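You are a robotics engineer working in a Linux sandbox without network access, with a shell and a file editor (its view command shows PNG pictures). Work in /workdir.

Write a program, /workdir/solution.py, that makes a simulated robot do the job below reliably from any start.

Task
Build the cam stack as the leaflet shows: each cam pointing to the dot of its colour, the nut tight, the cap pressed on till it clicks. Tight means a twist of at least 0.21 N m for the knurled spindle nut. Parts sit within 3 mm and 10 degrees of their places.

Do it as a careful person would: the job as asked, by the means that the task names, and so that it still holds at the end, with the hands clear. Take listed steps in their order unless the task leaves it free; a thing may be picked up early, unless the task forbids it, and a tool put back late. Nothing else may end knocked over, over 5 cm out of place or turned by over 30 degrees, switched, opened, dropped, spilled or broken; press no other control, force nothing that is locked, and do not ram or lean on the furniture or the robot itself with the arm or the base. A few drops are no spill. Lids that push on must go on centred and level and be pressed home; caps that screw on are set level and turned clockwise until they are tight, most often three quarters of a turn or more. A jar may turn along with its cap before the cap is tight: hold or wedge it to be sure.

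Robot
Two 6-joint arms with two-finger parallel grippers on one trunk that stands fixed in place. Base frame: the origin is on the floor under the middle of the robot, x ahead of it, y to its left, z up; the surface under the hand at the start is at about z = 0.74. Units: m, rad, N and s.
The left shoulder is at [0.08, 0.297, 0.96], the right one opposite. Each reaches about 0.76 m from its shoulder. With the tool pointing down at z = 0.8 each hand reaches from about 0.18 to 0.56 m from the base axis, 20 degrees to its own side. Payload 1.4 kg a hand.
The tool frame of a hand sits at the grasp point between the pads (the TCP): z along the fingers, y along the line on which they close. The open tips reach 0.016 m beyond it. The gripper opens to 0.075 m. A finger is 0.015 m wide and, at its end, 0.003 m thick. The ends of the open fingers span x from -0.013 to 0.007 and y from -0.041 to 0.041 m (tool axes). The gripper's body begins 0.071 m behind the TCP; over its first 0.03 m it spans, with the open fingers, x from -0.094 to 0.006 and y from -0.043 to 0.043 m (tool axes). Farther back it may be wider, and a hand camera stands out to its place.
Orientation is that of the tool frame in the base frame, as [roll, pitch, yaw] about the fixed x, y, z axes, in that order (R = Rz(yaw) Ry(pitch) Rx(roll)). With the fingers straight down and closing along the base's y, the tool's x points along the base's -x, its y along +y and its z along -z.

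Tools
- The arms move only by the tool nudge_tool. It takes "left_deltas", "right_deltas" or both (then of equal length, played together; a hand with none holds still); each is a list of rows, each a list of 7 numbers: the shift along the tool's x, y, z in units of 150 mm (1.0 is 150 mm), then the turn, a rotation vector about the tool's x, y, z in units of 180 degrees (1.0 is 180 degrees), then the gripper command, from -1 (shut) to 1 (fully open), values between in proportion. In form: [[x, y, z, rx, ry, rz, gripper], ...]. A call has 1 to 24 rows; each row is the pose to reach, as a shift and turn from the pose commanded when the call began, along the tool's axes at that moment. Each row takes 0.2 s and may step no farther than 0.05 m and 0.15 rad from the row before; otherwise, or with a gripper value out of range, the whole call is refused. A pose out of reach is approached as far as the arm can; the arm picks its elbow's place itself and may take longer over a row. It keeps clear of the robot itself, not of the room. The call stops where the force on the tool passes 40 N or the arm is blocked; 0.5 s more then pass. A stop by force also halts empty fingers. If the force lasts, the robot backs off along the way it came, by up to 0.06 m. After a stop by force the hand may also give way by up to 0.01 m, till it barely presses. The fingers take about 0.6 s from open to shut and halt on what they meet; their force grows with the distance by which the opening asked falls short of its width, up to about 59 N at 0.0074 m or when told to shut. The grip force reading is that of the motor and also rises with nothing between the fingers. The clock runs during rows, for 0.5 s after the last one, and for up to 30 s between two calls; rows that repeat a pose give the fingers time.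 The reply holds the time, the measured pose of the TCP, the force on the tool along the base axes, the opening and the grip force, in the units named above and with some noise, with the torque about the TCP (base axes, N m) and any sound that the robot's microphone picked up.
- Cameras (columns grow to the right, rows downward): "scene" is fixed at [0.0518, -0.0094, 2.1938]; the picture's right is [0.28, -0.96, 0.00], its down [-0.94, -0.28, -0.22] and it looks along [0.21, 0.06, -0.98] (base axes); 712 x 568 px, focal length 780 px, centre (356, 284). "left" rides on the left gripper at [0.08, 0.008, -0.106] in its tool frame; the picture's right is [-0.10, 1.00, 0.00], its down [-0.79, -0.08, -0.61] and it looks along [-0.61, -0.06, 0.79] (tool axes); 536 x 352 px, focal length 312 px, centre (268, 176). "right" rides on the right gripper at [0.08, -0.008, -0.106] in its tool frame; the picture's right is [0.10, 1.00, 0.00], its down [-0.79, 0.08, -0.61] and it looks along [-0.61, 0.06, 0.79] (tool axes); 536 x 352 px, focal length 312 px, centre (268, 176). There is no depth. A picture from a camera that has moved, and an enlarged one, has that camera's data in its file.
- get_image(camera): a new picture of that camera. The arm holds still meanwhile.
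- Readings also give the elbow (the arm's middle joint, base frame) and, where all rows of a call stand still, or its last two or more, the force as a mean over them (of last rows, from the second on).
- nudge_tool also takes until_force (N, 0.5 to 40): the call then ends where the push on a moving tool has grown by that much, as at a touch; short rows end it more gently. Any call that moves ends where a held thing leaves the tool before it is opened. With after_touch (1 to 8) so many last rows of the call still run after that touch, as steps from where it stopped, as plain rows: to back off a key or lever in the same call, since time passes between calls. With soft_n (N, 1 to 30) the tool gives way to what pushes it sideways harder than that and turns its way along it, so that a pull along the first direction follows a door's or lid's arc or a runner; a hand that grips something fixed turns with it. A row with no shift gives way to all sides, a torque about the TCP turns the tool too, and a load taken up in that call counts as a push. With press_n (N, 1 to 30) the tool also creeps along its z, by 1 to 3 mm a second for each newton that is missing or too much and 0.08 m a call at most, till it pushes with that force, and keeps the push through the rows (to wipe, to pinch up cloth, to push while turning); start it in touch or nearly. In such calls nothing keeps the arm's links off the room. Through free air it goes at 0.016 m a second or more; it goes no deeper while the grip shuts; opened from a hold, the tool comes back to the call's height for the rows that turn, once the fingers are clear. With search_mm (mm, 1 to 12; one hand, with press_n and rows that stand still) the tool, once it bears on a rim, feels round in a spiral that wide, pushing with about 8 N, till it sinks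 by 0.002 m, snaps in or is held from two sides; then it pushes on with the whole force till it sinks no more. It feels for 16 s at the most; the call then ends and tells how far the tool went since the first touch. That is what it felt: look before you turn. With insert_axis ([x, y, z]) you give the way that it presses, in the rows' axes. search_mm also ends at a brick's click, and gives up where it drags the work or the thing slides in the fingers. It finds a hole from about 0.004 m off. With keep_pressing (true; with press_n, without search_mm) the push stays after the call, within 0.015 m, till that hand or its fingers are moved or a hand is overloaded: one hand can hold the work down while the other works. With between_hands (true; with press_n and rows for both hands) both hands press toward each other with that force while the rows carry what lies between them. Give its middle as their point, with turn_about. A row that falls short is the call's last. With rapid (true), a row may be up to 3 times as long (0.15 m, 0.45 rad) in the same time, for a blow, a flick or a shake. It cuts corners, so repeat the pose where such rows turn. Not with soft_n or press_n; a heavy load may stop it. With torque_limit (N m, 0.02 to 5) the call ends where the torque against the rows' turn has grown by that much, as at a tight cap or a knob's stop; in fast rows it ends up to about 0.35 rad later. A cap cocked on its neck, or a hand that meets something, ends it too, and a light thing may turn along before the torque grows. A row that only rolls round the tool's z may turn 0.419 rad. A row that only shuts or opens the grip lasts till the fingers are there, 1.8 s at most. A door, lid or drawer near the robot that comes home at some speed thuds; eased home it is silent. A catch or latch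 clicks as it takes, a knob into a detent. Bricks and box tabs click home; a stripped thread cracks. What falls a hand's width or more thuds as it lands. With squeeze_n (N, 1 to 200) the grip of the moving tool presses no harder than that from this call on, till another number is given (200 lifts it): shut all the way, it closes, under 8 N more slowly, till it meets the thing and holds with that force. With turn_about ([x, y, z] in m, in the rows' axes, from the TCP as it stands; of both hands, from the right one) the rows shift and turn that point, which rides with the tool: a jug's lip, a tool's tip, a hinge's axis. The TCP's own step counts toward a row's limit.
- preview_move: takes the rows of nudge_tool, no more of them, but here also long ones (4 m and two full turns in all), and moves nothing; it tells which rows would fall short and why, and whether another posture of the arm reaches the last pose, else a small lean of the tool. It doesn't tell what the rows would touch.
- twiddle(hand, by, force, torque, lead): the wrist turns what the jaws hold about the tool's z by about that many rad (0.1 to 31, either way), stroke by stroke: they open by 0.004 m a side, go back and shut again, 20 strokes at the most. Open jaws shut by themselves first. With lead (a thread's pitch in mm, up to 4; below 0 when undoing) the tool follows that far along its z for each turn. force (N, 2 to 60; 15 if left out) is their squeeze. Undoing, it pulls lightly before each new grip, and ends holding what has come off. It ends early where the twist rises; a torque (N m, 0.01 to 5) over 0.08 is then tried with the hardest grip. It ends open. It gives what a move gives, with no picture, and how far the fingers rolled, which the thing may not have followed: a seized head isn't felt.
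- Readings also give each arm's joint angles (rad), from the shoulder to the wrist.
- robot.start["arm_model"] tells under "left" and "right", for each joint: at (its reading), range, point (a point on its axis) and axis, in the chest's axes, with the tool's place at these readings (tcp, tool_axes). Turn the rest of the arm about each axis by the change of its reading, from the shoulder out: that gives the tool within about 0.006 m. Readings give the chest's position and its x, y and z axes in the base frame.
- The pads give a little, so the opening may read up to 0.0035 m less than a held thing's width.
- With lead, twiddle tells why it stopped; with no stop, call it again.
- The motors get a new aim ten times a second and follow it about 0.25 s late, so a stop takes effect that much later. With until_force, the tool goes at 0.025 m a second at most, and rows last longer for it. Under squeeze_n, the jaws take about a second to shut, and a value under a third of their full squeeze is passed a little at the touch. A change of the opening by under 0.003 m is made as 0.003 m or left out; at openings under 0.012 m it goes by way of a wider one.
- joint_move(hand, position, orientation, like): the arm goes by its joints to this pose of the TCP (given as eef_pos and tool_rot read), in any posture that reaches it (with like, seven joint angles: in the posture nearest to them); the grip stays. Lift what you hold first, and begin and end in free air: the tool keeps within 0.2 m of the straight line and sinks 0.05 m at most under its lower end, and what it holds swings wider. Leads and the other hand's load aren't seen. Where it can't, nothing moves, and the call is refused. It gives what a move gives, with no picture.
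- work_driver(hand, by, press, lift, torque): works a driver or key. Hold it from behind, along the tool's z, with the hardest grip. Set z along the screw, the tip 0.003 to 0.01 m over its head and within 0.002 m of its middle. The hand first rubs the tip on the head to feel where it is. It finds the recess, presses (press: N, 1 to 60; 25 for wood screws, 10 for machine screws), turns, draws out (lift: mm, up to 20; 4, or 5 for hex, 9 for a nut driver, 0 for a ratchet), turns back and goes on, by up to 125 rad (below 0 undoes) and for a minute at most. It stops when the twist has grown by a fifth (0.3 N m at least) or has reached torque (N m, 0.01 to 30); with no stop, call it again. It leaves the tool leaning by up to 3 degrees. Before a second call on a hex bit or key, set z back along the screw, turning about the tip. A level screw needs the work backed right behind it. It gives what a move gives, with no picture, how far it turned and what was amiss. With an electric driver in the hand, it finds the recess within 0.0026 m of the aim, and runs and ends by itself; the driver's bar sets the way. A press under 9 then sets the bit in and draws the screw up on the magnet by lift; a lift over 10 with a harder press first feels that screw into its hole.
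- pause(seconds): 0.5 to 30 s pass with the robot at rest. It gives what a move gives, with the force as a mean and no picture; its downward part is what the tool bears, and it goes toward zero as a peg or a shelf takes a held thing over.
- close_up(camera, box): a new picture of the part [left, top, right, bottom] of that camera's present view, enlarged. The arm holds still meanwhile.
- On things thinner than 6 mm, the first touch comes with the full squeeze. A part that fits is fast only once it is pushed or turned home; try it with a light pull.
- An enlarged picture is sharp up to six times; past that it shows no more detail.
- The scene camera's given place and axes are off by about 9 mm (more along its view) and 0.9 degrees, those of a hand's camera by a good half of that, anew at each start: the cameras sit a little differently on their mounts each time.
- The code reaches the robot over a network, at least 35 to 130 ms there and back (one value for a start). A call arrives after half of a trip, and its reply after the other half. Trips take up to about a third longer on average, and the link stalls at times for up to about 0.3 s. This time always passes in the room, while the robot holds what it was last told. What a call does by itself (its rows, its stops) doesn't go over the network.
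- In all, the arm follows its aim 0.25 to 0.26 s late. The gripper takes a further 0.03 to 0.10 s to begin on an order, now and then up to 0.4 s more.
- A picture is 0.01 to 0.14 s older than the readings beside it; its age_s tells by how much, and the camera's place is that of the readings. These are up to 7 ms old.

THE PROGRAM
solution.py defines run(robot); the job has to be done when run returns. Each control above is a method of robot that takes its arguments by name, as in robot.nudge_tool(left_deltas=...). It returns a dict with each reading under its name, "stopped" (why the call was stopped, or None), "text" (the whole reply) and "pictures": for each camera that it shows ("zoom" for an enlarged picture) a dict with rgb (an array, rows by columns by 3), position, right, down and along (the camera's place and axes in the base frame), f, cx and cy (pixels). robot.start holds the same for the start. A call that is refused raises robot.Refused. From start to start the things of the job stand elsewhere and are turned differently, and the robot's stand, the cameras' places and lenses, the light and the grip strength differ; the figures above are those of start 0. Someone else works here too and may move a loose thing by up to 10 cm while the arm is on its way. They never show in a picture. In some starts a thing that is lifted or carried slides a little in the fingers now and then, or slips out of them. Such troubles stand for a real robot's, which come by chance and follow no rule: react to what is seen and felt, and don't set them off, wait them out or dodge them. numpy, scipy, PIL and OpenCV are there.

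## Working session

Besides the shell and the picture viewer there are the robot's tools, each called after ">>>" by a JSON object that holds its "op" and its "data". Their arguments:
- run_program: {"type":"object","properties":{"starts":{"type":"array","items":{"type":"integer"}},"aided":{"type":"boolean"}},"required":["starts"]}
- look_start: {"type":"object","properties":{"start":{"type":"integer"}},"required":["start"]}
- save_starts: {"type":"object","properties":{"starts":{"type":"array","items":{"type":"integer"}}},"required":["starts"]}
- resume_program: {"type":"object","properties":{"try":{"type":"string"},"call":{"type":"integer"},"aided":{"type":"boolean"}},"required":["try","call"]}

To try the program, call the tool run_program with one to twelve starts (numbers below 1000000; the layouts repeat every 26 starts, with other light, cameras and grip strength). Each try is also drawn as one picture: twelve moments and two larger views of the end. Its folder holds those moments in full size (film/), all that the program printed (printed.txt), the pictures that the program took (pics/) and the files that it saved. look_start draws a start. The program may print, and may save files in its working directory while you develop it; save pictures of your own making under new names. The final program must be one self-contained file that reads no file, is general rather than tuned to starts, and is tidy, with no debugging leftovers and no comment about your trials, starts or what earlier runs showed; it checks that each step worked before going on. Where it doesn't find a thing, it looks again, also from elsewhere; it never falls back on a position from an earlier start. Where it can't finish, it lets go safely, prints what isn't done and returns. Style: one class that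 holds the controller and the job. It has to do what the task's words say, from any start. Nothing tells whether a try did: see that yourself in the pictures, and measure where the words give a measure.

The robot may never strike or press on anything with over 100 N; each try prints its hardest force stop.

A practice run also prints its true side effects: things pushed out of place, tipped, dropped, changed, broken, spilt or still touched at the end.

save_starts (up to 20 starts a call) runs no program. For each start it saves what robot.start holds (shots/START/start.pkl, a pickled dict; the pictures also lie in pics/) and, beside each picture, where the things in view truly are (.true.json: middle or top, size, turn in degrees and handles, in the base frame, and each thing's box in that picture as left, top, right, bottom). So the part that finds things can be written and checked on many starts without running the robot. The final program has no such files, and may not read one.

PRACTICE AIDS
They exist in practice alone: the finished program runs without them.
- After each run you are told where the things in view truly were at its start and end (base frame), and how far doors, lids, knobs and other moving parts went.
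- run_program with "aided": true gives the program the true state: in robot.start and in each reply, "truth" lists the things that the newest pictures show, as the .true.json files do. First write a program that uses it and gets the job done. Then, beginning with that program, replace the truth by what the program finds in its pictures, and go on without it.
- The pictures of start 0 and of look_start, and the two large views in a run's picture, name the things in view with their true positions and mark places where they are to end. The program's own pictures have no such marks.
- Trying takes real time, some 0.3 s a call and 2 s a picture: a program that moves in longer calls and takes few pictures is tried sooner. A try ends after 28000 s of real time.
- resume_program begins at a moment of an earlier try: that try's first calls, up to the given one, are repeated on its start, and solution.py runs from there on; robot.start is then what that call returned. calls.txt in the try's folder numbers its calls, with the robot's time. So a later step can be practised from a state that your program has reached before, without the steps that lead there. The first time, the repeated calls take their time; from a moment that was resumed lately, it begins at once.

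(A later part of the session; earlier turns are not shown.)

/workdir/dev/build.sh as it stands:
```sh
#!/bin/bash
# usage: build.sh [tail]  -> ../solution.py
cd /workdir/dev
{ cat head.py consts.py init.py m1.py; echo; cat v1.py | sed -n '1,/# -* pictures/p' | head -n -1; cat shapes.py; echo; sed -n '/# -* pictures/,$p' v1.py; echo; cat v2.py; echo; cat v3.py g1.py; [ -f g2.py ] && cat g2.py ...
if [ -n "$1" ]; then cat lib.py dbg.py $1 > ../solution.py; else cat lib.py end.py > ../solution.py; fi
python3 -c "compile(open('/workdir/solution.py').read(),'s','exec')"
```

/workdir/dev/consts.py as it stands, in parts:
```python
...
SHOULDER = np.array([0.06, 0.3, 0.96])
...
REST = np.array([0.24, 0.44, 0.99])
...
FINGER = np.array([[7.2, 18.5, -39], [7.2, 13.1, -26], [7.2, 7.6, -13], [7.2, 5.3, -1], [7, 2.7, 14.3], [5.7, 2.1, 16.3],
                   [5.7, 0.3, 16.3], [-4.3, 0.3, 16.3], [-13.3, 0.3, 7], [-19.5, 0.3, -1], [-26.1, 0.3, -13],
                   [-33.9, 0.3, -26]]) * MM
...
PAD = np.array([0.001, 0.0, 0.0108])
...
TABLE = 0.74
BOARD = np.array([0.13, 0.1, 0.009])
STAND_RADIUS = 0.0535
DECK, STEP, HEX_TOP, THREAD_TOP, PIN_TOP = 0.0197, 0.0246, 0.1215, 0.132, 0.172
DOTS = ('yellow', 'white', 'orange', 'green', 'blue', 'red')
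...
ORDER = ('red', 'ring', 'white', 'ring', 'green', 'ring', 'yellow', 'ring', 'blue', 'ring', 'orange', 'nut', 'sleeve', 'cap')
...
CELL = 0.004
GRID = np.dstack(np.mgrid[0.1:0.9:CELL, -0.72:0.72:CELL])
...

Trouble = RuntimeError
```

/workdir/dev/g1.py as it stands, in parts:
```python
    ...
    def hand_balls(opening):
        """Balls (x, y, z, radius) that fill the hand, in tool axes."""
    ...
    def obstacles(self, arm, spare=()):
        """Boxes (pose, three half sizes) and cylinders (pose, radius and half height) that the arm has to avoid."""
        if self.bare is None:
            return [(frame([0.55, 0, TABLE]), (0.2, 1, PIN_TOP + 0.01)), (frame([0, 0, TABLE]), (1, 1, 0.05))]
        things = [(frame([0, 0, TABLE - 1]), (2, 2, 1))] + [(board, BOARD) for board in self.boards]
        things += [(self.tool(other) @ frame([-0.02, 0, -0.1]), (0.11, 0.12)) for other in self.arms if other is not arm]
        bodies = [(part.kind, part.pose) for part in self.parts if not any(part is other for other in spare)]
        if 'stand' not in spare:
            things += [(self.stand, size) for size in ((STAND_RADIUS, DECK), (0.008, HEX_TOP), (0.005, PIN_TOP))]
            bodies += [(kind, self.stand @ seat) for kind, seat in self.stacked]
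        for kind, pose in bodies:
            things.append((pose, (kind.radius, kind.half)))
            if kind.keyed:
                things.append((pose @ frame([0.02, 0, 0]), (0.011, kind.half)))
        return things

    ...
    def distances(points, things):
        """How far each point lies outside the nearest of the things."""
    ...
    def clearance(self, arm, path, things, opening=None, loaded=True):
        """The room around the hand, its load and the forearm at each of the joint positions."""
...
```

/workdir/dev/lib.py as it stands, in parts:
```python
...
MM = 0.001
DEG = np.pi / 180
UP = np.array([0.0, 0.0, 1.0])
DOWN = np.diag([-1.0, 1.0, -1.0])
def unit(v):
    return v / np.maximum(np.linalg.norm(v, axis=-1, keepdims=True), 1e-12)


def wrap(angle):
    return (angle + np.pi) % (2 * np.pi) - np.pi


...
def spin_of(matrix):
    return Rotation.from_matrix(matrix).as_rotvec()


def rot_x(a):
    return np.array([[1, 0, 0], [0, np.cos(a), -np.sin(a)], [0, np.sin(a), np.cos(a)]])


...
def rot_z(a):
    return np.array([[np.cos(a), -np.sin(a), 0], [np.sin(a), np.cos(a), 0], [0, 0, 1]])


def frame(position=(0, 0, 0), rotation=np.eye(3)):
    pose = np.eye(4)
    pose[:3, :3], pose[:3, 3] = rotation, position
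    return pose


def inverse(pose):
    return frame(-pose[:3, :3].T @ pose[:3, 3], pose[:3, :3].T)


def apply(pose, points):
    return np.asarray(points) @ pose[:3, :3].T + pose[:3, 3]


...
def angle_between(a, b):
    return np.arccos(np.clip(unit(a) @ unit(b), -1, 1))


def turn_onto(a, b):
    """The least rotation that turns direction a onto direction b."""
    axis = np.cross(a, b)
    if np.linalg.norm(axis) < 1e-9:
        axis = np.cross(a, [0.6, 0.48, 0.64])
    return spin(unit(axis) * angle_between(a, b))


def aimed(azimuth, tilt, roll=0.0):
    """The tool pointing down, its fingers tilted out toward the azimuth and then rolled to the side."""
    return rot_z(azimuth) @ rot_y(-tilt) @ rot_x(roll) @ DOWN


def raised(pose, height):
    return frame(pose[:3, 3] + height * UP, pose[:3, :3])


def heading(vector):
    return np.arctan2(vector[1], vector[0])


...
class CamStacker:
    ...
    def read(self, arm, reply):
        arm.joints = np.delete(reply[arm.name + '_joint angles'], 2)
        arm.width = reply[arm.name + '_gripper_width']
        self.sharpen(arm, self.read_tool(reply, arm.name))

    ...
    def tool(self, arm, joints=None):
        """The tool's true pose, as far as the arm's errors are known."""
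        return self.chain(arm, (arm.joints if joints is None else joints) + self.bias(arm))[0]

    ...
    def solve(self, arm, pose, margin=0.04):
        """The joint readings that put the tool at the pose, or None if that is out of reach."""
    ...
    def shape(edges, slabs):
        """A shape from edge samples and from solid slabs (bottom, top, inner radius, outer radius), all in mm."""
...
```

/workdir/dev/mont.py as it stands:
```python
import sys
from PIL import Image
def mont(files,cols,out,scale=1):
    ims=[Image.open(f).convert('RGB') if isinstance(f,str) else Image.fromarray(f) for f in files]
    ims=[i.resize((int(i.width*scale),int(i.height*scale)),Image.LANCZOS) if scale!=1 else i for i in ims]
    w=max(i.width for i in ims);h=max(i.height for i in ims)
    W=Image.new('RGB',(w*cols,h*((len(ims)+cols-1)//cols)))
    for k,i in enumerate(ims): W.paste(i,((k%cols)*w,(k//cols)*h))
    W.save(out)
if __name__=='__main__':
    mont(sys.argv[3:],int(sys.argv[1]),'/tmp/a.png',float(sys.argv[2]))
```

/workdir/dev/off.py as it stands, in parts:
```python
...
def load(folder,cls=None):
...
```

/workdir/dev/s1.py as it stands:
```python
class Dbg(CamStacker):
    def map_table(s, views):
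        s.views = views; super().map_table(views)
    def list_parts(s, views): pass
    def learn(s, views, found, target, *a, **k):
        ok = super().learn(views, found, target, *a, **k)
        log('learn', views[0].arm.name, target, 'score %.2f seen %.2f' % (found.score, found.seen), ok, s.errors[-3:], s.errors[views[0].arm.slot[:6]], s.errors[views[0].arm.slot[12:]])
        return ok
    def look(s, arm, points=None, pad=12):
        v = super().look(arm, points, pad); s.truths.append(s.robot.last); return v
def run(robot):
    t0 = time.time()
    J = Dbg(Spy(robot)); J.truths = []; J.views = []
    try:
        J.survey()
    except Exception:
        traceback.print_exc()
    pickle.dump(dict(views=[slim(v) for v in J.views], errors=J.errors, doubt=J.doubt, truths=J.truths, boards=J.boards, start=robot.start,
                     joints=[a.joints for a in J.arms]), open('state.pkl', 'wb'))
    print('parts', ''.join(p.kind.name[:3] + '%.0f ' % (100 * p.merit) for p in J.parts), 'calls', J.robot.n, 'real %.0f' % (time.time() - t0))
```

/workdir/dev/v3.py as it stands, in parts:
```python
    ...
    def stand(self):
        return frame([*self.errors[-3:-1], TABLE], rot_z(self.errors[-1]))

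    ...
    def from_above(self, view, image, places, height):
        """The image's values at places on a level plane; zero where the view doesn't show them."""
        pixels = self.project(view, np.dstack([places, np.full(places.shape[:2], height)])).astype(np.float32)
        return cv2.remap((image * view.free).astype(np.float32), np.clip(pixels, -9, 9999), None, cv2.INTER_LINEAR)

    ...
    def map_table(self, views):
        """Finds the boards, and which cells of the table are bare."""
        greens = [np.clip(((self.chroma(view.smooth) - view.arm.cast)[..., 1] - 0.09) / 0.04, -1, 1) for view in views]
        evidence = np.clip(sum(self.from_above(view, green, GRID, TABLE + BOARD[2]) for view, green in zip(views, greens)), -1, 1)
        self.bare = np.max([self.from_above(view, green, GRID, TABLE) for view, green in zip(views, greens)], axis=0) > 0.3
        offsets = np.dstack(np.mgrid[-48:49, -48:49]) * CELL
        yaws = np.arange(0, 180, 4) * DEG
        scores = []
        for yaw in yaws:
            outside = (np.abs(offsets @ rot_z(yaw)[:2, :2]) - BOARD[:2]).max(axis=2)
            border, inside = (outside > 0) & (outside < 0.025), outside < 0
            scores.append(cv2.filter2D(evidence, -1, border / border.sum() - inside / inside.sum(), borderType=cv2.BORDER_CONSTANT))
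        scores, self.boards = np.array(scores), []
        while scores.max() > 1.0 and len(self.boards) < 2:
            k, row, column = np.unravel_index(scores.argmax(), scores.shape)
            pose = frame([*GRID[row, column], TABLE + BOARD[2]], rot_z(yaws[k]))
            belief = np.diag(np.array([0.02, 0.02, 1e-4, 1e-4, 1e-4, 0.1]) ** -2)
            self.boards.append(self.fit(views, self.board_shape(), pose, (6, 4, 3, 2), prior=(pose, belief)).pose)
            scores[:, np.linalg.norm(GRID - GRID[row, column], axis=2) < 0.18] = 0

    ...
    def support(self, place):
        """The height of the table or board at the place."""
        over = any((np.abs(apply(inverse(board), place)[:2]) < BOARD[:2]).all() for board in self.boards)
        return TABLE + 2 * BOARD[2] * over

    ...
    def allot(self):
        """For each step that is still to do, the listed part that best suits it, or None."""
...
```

```bash
cd /workdir/dev; cat > g2.py <<'EOF'

    # ------------------------------------------------------------------ planning

    def seat(self):
        """The kind of the next part and where it belongs on the stand."""
        name = ORDER[len(self.stacked)]
        kind = self.kinds['cam' if name in DOTS else name]
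        height = STEP + sum(2 * below.half for below, _ in self.stacked) + kind.half
        return kind, frame(height * UP, rot_z(60 * DEG * DOTS.index(name) if kind.keyed else 0))

    @staticmethod
    def face_up(kind, grasp):
        """The grasp, with a part that has two like faces taken to show its upper one to the hand."""
        return grasp @ frame(rotation=rot_x(np.pi)) if kind.flips and grasp[2, 2] > 0 else grasp

    @staticmethod
    def slant(grasp):
        """How far the fingers point outward from straight down while the part that they hold is level."""
        return np.arctan2(-grasp[0, 2], -grasp[2, 2])

    def strain(self, arm, joints):
        """A cost that grows toward the ends of the joints' ranges."""
        return np.inf if joints is None else np.sum(0.03 / np.minimum(joints - arm.limits[:, 0], arm.limits[:, 1] - joints))

    def over_stand(self, grasp, yaw, height):
        """The tool's pose that holds a part on the spindle's axis."""
        return self.stand @ frame(height * UP, rot_z(yaw)) @ inverse(grasp)

    def lowest(self, grasp):
        """How far down the spindle the next part can be guided before the pin meets the gripper's body."""
        return max(self.seat()[1][2, 3], PIN_TOP - (grasp[2, 3] + 0.056) / max(-grasp[2, 2], 0.7))

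    def plan_place(self, arm, grasp, margin=0.09):
        """The cost of bringing the next part onto the spindle in this grasp, and the best yaw for it."""
        kind, seat = self.seat()
        grasp = self.face_up(kind, grasp)
        slant, best = self.slant(grasp), (np.inf, None)
        if not -20 * DEG < slant < 42 * DEG:
            return best
        ahead = heading(self.stand[:3, 3] - SHOULDER * [1, arm.sign, 1]) - self.errors[-1] - heading(grasp[1, :3]) + np.pi / 2
        for yaw in [heading(seat[:3, 0])] if kind.keyed else ahead + np.array([0, -35, 35]) * DEG:
            heights = (PIN_TOP + kind.half + HOVER, self.lowest(grasp))
            cost = max(self.strain(arm, self.solve(arm, self.over_stand(grasp, yaw, height), margin)) for height in heights)
            best = min(best, (cost + (slant / (35 * DEG)) ** 2, yaw), key=lambda option: option[0])
        return best

    def resting(self, kind, pose):
        """The pose that a part let go on the table falls into, and the cost of that fall and of the regrasps it leaves."""
        axis = pose[:3, 2]
        rests = [(UP, 0, 55), (-UP, 0, 55)] if kind.flips else [(UP, 0, 35), (unit(axis * [1, 1, 0] + 1e-9), 1, 22), (-UP, 2, 35)]
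        cost, way = min(((REGRASP * more + 2 * (angle_between(axis, way) / (limit * DEG)) ** 4, way) for way, more, limit in rests),
                        key=lambda option: option[0])
        rest = frame(pose[:3, 3], turn_onto(axis, way) @ pose[:3, :3])
        return raised(rest, self.support(rest[:3, 3]) - apply(rest, kind.shape.points[::7])[:, 2].min()), cost

    def detour(self, kind, grasp):
        """What it costs to set a part down from this grasp and pick it up again."""
        slant = self.slant(grasp)
        rests = [(0, 0, 55), (180, 0, 55)] if kind.flips else [(0, 0, 35), (90, 1, 22), (-90, 1, 22), (180, 2, 35)]
        return REGRASP + min(REGRASP * more + 2 * (max(abs(wrap(slant - (turn + 8) * DEG)) / DEG - 36, 0) / limit) ** 2 for turn, more, limit in rests)

    @staticmethod
    def backed(pose, distance):
        """The tool drawn back and up from the pose, in the plane of its fingers."""
        return frame(pose[:3, 3] + distance * unit(UP - pose[2, 1] * pose[:3, 1] - pose[:3, 2]), pose[:3, :3])

    def snug(self, arm, part, turn):
        """The best place for the tool, turned so against the part, where the pads cover its side and the hand is clear."""
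        kind, opening = part.kind, 2 * part.kind.radius + GAPE
        band = np.outer(np.linspace(*kind.band, 10), UP)
        line = SEATS[:, None] + (band - band.mean(axis=0)) @ turn
        inside = np.minimum(np.minimum(FINGER[5, 2] - line[..., 2], FINGER[4, 0] - line[..., 0]), 0.7 * (line[..., 0] - line[..., 2] + 0.0205))
        cover = np.clip(inside / 0.002, 0, 1).mean(axis=1)
        places = apply(part.pose, band.mean(axis=0) - SEATS @ turn.T)
        rotation, balls = part.pose[:3, :3] @ turn, self.hand_balls(opening)
        things = self.obstacles(arm, [part])
        near = [thing for thing in things if self.distances(places[0], [thing]) < 0.15]
        room = (self.distances(places[:, None] + balls[:, :3] @ rotation.T, near) - balls[:, 3]).min(axis=1)
        costs = 2 * (1 - cover) + np.linalg.norm(SEATS - PAD, axis=1) / 0.02 + 0.3 * (0.0015 / np.maximum(room, 1e-5)) ** 2
        k = np.argmin(np.where(cover > 0.45, costs, np.inf))
        pose = frame(places[k], rotation)
        path = [self.solve(arm, self.backed(pose, distance)) for distance in np.linspace(0, APPROACH, 5)]
        if room[k] < 0.0005 or any(joints is None for joints in path) or self.clearance(arm, path, things, opening, False).min() < 0:
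            return None
        return Record(arm=arm, pose=pose, turn=turn, opening=opening, hover=path[-1], cost=costs[k])

    def plan_pick(self, part, present=None):
        """The best way to grip the part across its diameter; it favours the posture that the present arm is in."""
        kind, options, worths = part.kind, [], {}
        for azimuth, tilt in itertools.product(np.arange(0, 360, 10), np.arange(-176, 181, 4)):
            if kind.keyed and abs(np.sin(azimuth * DEG)) > 0.51:
                continue
            turn = aimed(azimuth * DEG, tilt * DEG)
            hold = frame(np.mean(kind.band) * UP - turn @ PAD, turn)
            pose = part.pose @ hold
            if pose[2, 2] > -0.55 or pose[2, 0] > 0.68 or abs(pose[2, 1]) > 0.6:
                continue
            for arm in self.arms:
                joints = self.solve(arm, pose, 0.07)
                if joints is not None:
                    key = arm.name, tilt, azimuth * kind.keyed
                    if key not in worths:
                        worths[key] = min(self.plan_place(arm, inverse(hold))[0], self.detour(kind, inverse(hold)))
                    cost = worths[key] + self.strain(arm, joints) + 2 * pose[2, 1] ** 2 + 0.5 * kind.keyed * np.sin(azimuth * DEG) ** 2
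                    if present is not None:
                        cost += min(np.linalg.norm(spin_of(pose[:3, :3] @ self.tool(arm)[:3, :3].T)), 0.6) if arm is present else 1
                    options.append((cost + 0.02 * (abs(self.stand[1, 3] - SHOULDER[1] * arm.sign) > 0), arm, turn))
        best = None
        for cost, arm, turn in sorted(options, key=lambda option: option[0]):
            if best is not None and cost + 0.3 > best.cost:
                break
            plan = self.snug(arm, part, turn)
            if plan is not None and (best is None or cost + plan.cost < best.cost):
                best, plan.cost = plan, cost + plan.cost
        return best

    def free_spots(self, arm, spare=()):
        """The table's cells, and how far each lies from the nearest thing or from what is not bare table."""
        under = np.linalg.norm(GRID - self.stand[:2, 3], axis=2) < STAND_RADIUS + 0.012
        self.bare |= under
        bare = cv2.morphologyEx(self.bare.astype(np.uint8), cv2.MORPH_CLOSE, np.ones((13, 13)))
        cells = np.dstack([GRID, np.full(GRID.shape[:2], TABLE + 0.006)])
        return cv2.distanceTransform(bare, cv2.DIST_L2, 5) * CELL, self.distances(cells, self.obstacles(arm, spare)[1:])

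    def plan_stage(self, arm):
        """Where and how to set the held part down so that it can be picked up better: the tool's pose and the part's."""
        kind, grasp = arm.held.kind, arm.held.grasp
        shoulder = SHOULDER[:2] * [1, arm.sign]
        costs = ((np.linalg.norm(GRID - shoulder, axis=2) - 0.3) / 0.1) ** 2 + (0.06 / np.maximum(np.minimum(*self.free_spots(arm)), 1e-3)) ** 4
        costs += 0.5 * np.linalg.norm(GRID - self.stand[:2, 3], axis=2)
        options, things = [], self.obstacles(arm)
        balls = self.hand_balls(2 * kind.radius + GAPE)
        for _ in range(3):
            spot, rent = GRID.reshape(-1, 2)[costs.argmin()], costs.min()
            costs[np.linalg.norm(GRID - spot, axis=2) < 0.08] = np.inf
            for swing, tilt in itertools.product(np.arange(-90, 91, 30) * DEG, np.arange(-42, 55, 3) * DEG):
                rotation = aimed(heading(spot - shoulder) + swing, tilt)
                bottom = (apply(grasp, kind.shape.points[::7]) @ rotation[2]).min()
                drop = max(bottom - (balls[:, :3] @ rotation[2] - balls[:, 3]).min(), 0)
                pose = frame([*(spot - rotation[:2] @ grasp[:3, 3]), TABLE + 0.0015 + drop - bottom], rotation)
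                path = [self.solve(arm, raised(pose, height), 0.07) for height in (0, APPROACH / 2, APPROACH)]
                if all(joints is not None for joints in path):
                    rest, cost = self.resting(kind, pose @ grasp)
                    cost += 0.3 * rent + (drop / 0.004) ** 2 + self.strain(arm, path[0]) + angle_between(rest[:3, 2], (pose @ grasp)[:3, 2])
                    options.append((cost, pose, rest, path))
        best, tried = None, 0
        for cost, pose, rest, path in sorted(options, key=lambda option: option[0]):
            if tried == 6 or best is not None and cost + 2.5 > best[0]:
                break
            if self.clearance(arm, path, things, 2 * kind.radius + GAPE, False).min() > 0.001:
                again, tried = self.plan_pick(Record(kind=kind, pose=rest)), tried + 1
                if again is not None and (best is None or cost + again.cost < best[0]):
                    best = cost + again.cost, pose, rest
        if best is None:
            raise Trouble('there is no place to set the %s down' % kind.name)
        return best[1:]

    def plan_drag(self):
        """Where the stand should be for both hands to reach over it, as near as a straight slide can bring it."""
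        here = self.stand[:2, 3]
        edge, room = self.free_spots(self.arms[0], ['stand'])
        reach = [np.maximum(np.linalg.norm(GRID - SHOULDER[:2] * [1, arm.sign], axis=2) - 0.425, 0) for arm in self.arms]
        costs = (reach[0] / 0.03) ** 2 + (reach[1] / 0.045) ** 2 + np.linalg.norm(GRID - here, axis=2) + (np.maximum(0.36 - GRID[..., 0], 0) / 0.02) ** 2
        costs += (0.02 / np.maximum(room - STAND_RADIUS, 0.005)) ** 2 + np.where(edge > STAND_RADIUS + 0.006, 0, 100)
        start = np.rint((here - GRID[0, 0]) / CELL).astype(int)
        for cell in np.transpose(np.unravel_index(np.argsort(costs, axis=None), costs.shape)):
            if costs[tuple(cell)] > costs[tuple(start)] - 0.6:
                return None
            way = tuple(np.rint(np.linspace(start, cell, 30)).astype(int).T)
            if room[way].min() >= min(STAND_RADIUS + 0.012, room[tuple(start)] - 0.002):
                return GRID[tuple(cell)]

    def plan_tow(self, goal):
        """The arm, and its poses at both ends, that hold the spindle lowest down while it slides to the goal."""
        options = []
        for arm, swing, tilt in itertools.product(self.arms, np.arange(0, 360, 30) * DEG, np.arange(35, 66, 5) * DEG):
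            rotation, things = aimed(self.errors[-1] + swing, tilt), self.obstacles(arm)
            for height in np.arange(0.04, 0.11, 0.005):
                start = frame(self.stand[:3, 3] + height * UP - rotation @ [-0.004, 0, 0.002], rotation)
                end = frame(start[:3, 3] + [*(goal - self.stand[:2, 3]), 0], rotation)
                entry = frame(start[:3, 3] - 0.05 * unit(rotation[:, 2] * [1, 1, 0]), rotation)
                path = [self.solve(arm, pose, 0.08) for pose in (start, entry, end)]
                if any(joints is None for joints in path):
                    break
                if min(self.clearance(arm, path[:2], things, 0.045).min(),
                       self.clearance(arm, np.linspace(path[0], path[2], 6), self.obstacles(arm, ['stand']), 0.045).min() - 0.008) > 0.004:
                    askew = np.abs(np.cross(rotation[:, 2], unit(end[:3, 3] - start[:3, 3]))[2])
                    options.append((height / 0.02 + askew + max(self.strain(arm, joints) for joints in path), arm, entry, start, end))
                    break
        if not options:
            raise Trouble('the stand is out of reach')
        return min(options, key=lambda option: option[0])[1:]
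EOF
python3 - <<'EOF'
s=open('g2.py').read()
s=s.replace("cost + 0.02 * (abs(self.stand[1, 3] - SHOULDER[1] * arm.sign) > 0), arm","cost, arm")
open('g2.py','w').write(s)
s=open('consts.py').read()
s=s.replace("Trouble = ","""# Grasps: places on the pads for the middle of a part, the play of the open fingers, the length of the last straight
# move to a part and to the pin, and what it costs to set a part down and pick it up again.
SEATS = np.array([[x, 0, z] for x in np.arange(-5, 6, 2) for z in np.arange(7, 15.1, 0.5)]) * MM
GAPE = 0.012
APPROACH = 0.055
HOVER = 0.014
REGRASP = 4.0

Trouble = """)
open('consts.py','w').write(s)
s=open('g1.py').read()
s=s.replace("[(board, BOARD) for board in self.boards]","[(board, BOARD + [0.001, 0.001, 0]) for board in self.boards]")
open('g1.py','w').write(s)
EOF
./build.sh s1.py
cat > o5.py <<'EOF'
from off import *
for f in sys.argv[1:]:
    J,views,things,d=load(f); J.map_table(views); J.list_parts(views); t0=time.time()
    for a in J.arms: a.joints=J.solve(a,frame(REST*[1,a.sign,1],DOWN))
    g=J.plan_drag(); print(f[-8:],'stand',J.stand[:2,3],'->',g,'%.1fs'%(time.time()-t0))
    if g is not None:
        arm,entry,st,en=J.plan_tow(g); print('  tow',arm.name,'h %.3f tilt %.0f'%(st[2,3]-.74,np.degrees(np.arccos(-st[2,2]))),'%.1fs'%(time.time()-t0)); J.errors[-3:-1]=g
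    for name in ORDER:
        t0=time.time(); p=J.allot()[0]
        if p is not None:
          J.parts=[q for q in J.parts if q is not p]
          for k in range(4):
            pl=J.plan_pick(p)
            if pl is None: print('  ',name,'NO PLAN',p.pose[:3,3],p.pose[2,2]); break
            G=inverse(pl.pose)@p.pose; c,yaw=J.plan_place(pl.arm,G,.05)
            print('  ',name,pl.arm.name,'cost %.1f place %.1f'%(pl.cost,c),'slant %.0f'%(J.slant(J.face_up(p.kind,G))/DEG),'tilt %.0f'%(np.arcsin(-pl.pose[2,0])/DEG),'seat',(G[:3,3]*1e3).round(1),'%.1fs'%(time.time()-t0))
            if c<REGRASP: break
            pl.arm.held=Record(kind=p.kind,grasp=G); pose,rest=J.plan_stage(pl.arm); pl.arm.held=None
            print('      stage',rest[:3,3],'tilt %.0f'%(np.arcsin(-pose[2,0])/DEG),'lean %.0f'%(angle_between(rest[:3,2],(pose@G)[:3,2])/DEG),'up %.1f'%rest[2,2]); p=Record(kind=p.kind,pose=rest)
        J.stacked.append(J.seat())
EOF
python3 o5.py ../runs/013_start{0,11,18}
```

```text
3_start0 stand [0.5251 0.1291] -> [0.356 0.048] 0.2s
  tow right h 0.053 tilt 60 3.5s
   red left cost 1.5 place 0.3 slant -4 tilt -0 seat [ 1.  0. 13.] 1.0s
   ring right cost 0.9 place 0.4 slant 12 tilt 34 seat [ 3.  0. 11.] 0.5s
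   white left cost 0.9 place 0.2 slant 8 tilt 2 seat [ 1.  0. 11.] 0.4s
   ring right cost 1.5 place 0.5 slant 8 tilt 41 seat [ 5.  0. 12.] 2.4s
   green left cost 4.6 place inf slant 4 tilt -1 seat [ 1.  0. 11.] 0.9s
      stage [0.312  0.184  0.7445] tilt 3 lean 1 up 1.0
   green left cost 1.6 place 0.3 slant -0 tilt 0 seat [ 1.  -0.  13.5] 9.0s
   ring right cost 1.4 place 0.4 slant 12 tilt 12 seat [ 1.  -0.  13.5] 2.2s
   yellow NO PLAN [0.5126 0.2539 0.7581] -0.029064838875259607
   ring right cost 1.4 place 0.4 slant 12 tilt 7 seat [ 1.  0. 13.] 1.0s
   blue left cost 1.0 place 0.5 slant 20 tilt -5 seat [ 1.  -0.  10.5] 0.1s
   ring right cost 1.5 place 0.4 slant 12 tilt 9 seat [ 3.  -0.  13.5] 2.6s
   orange left cost 0.8 place 0.3 slant 0 tilt -7 seat [ 1.  0. 11.] 0.2s
   nut right cost 0.7 place 0.4 slant 12 tilt 17 seat [ 1.5  0.  12.4] 0.3s
   sleeve right cost 1.3 place 0.4 slant 12 tilt 16 seat [ 3.  -0.  11.5] 1.4s
   cap right cost 0.7 place 0.4 slant 12 tilt 10 seat [ 3.6  0.  11.2] 0.3s
_start11 stand [ 0.5935 -0.0315] -> [ 0.36  -0.004] 0.2s
  tow left h 0.053 tilt 60 3.0s
   red left cost 5.2 place inf slant 40 tilt 39 seat [ 5. -0. 14.] 1.2s
      stage [0.308  0.136  0.7445] tilt 39 lean 1 up 1.0
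   red right cost 1.6 place 0.3 slant 8 tilt 8 seat [ 3. -0. 14.] 4.2s
   ring right cost 1.4 place 0.3 slant 8 tilt 12 seat [ 5. -0. 13.] 2.5s
   white left cost 1.1 place 0.4 slant 8 tilt 1 seat [ 1.   0.  11.5] 1.0s
   ring right cost 4.4 place inf slant -40 tilt 50 seat [ 1.   0.  10.5] 0.1s
      stage [ 0.324  -0.156   0.7445] tilt -27 lean 13 up 1.0
   ring right cost 1.5 place 0.3 slant 8 tilt 8 seat [ 3.  0. 14.] 9.8s
   green left cost 1.6 place 0.3 slant 12 tilt 13 seat [ 5.   0.  13.5] 0.6s
   ring right cost 1.5 place 0.3 slant 8 tilt 7 seat [ 3.  0. 14.] 1.7s
   yellow left cost 2.0 place 0.5 slant 20 tilt 23 seat [ 5.   0.  13.5] 0.2s
   ring right cost 1.7 place 0.6 slant 24 tilt -34 seat [ 5.  0. 12.] 0.3s
   blue NO PLAN [0.6045 0.4767 0.7583] -0.08553624128823574
   ring NO PLAN [ 0.6542 -0.1632  0.7515] -0.6767643419026071
   orange left cost 5.7 place inf slant 44 tilt 40 seat [ 1.  0. 15.] 0.9s
      stage [0.336  0.168  0.7445] tilt 45 lean 1 up 1.0
   orange left cost 1.7 place 0.4 slant -0 tilt 0 seat [ 1.   0.  13.5] 2.1s
   nut right cost 0.6 place 0.3 slant 12 tilt 13 seat [ 1.5  0.  12.4] 0.2s
   sleeve right cost 1.1 place 0.3 slant 8 tilt 6 seat [ 1.  -0.  11.5] 1.2s
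   cap right cost 0.6 place 0.3 slant 8 tilt 4 seat [ 1.4  0.  11.2] 0.2s
_start18 stand [ 0.5543 -0.0164] -> [0.36 0.  ] 0.1s
  tow left h 0.053 tilt 60 2.7s
   red left cost 2.0 place 0.5 slant 20 tilt 21 seat [ 5.  -0.  13.5] 0.3s
   ring right cost 1.6 place 0.3 slant 12 tilt 13 seat [ 5.   0.  13.5] 2.0s
   white left cost 0.6 place 0.3 slant 8 tilt 6 seat [ 1. -0. 10.] 0.1s
   ring right cost 3.6 place 1.4 slant 40 tilt -11 seat [-3.  0. 15.] 0.2s
   green NO PLAN [0.4795 0.4391 0.7452] 0.9992116186273737
   ring right cost 1.4 place 0.3 slant 8 tilt 9 seat [ 3.  0. 13.] 1.7s
   yellow left cost 5.2 place inf slant 40 tilt 41 seat [ 5.  0. 14.] 0.7s
      stage [0.332  0.152  0.7445] tilt 39 lean 1 up 1.0
   yellow left cost 1.6 place 0.4 slant -0 tilt -0 seat [ 1.  -0.  13.5] 4.3s
   ring right cost 1.4 place 0.3 slant 8 tilt 5 seat [ 3.   0.  13.5] 1.7s
   blue left cost 1.8 place 0.4 slant 16 tilt 18 seat [ 5.   0.  13.5] 0.4s
   ring right cost 1.6 place 0.3 slant 12 tilt 13 seat [ 5.   0.  13.5] 1.6s
   orange left cost 1.6 place 0.4 slant 0 tilt 1 seat [ 1.   0.  13.5] 0.3s
   nut right cost 0.7 place 0.3 slant 12 tilt 16 seat [ 1.5  0.  11.9] 0.2s
   sleeve right cost 1.1 place 0.3 slant 8 tilt 7 seat [ 1.   0.  11.5] 1.1s
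   cap right cost 9.0 place inf slant -128 tilt 50 seat [-1.2  0.   9.8] 0.5s
      stage [ 0.344  -0.164   0.7547] tilt -36 lean 2 up 0.0
   cap left cost 4.4 place inf slant -40 tilt 50 seat [-0.8  0.  12.1] 2.5s
      stage [0.332 0.152 0.751] tilt -36 lean 4 up 1.0
   cap left cost 0.6 place 0.3 slant 12 tilt 12 seat [ 1.6  0.  11.2] 4.7s
```

```bash
cd /workdir/dev; python3 - <<'EOF'
s=open('v3.py').read()
s=s.replace("""        self.bare = np.max([self.from_above(view, green, GRID, TABLE) for view, green in zip(views, greens)], axis=0) > 0.3
""","""        lit = [view.smooth[..., 1] > 0.4 * np.median(view.smooth[..., 1][view.free & (green > 0)]) for view, green in zip(views, greens)]
        votes = np.array([self.from_above(view, np.where(shown, green, -1), GRID, TABLE) for view, green, shown in zip(views, greens, lit)])
        self.bare = np.where(votes > 0, 2 * votes, votes).sum(axis=0) > 0.5
""")
open('v3.py','w').write(s)
s=open('g2.py').read()
s=s.replace("FINGER[4, 0] - line[..., 0])","0.6 * (FINGER[4, 0] - line[..., 0]))")
open('g2.py','w').write(s)
EOF
./build.sh s1.py; cat > o6.py <<'EOF'
from off import *
ims=[]
for f in sys.argv[1:]:
    J,views,things,d=load(f); J.map_table(views)
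    b=J.bare.copy(); e,r=J.free_spots(J.arms[0])
    im=np.dstack([b*200,np.clip(e*2000,0,255),(r<0)*255]).astype(np.uint8)[::-1,::-1]; im=np.ascontiguousarray(im); im[-1-np.arange(0,200,25),::4]=255; ims.append(im)
mont(ims,2,'/tmp/a.png',2)
EOF
python3 o6.py ../runs/013*
```

```text
(no output)
```

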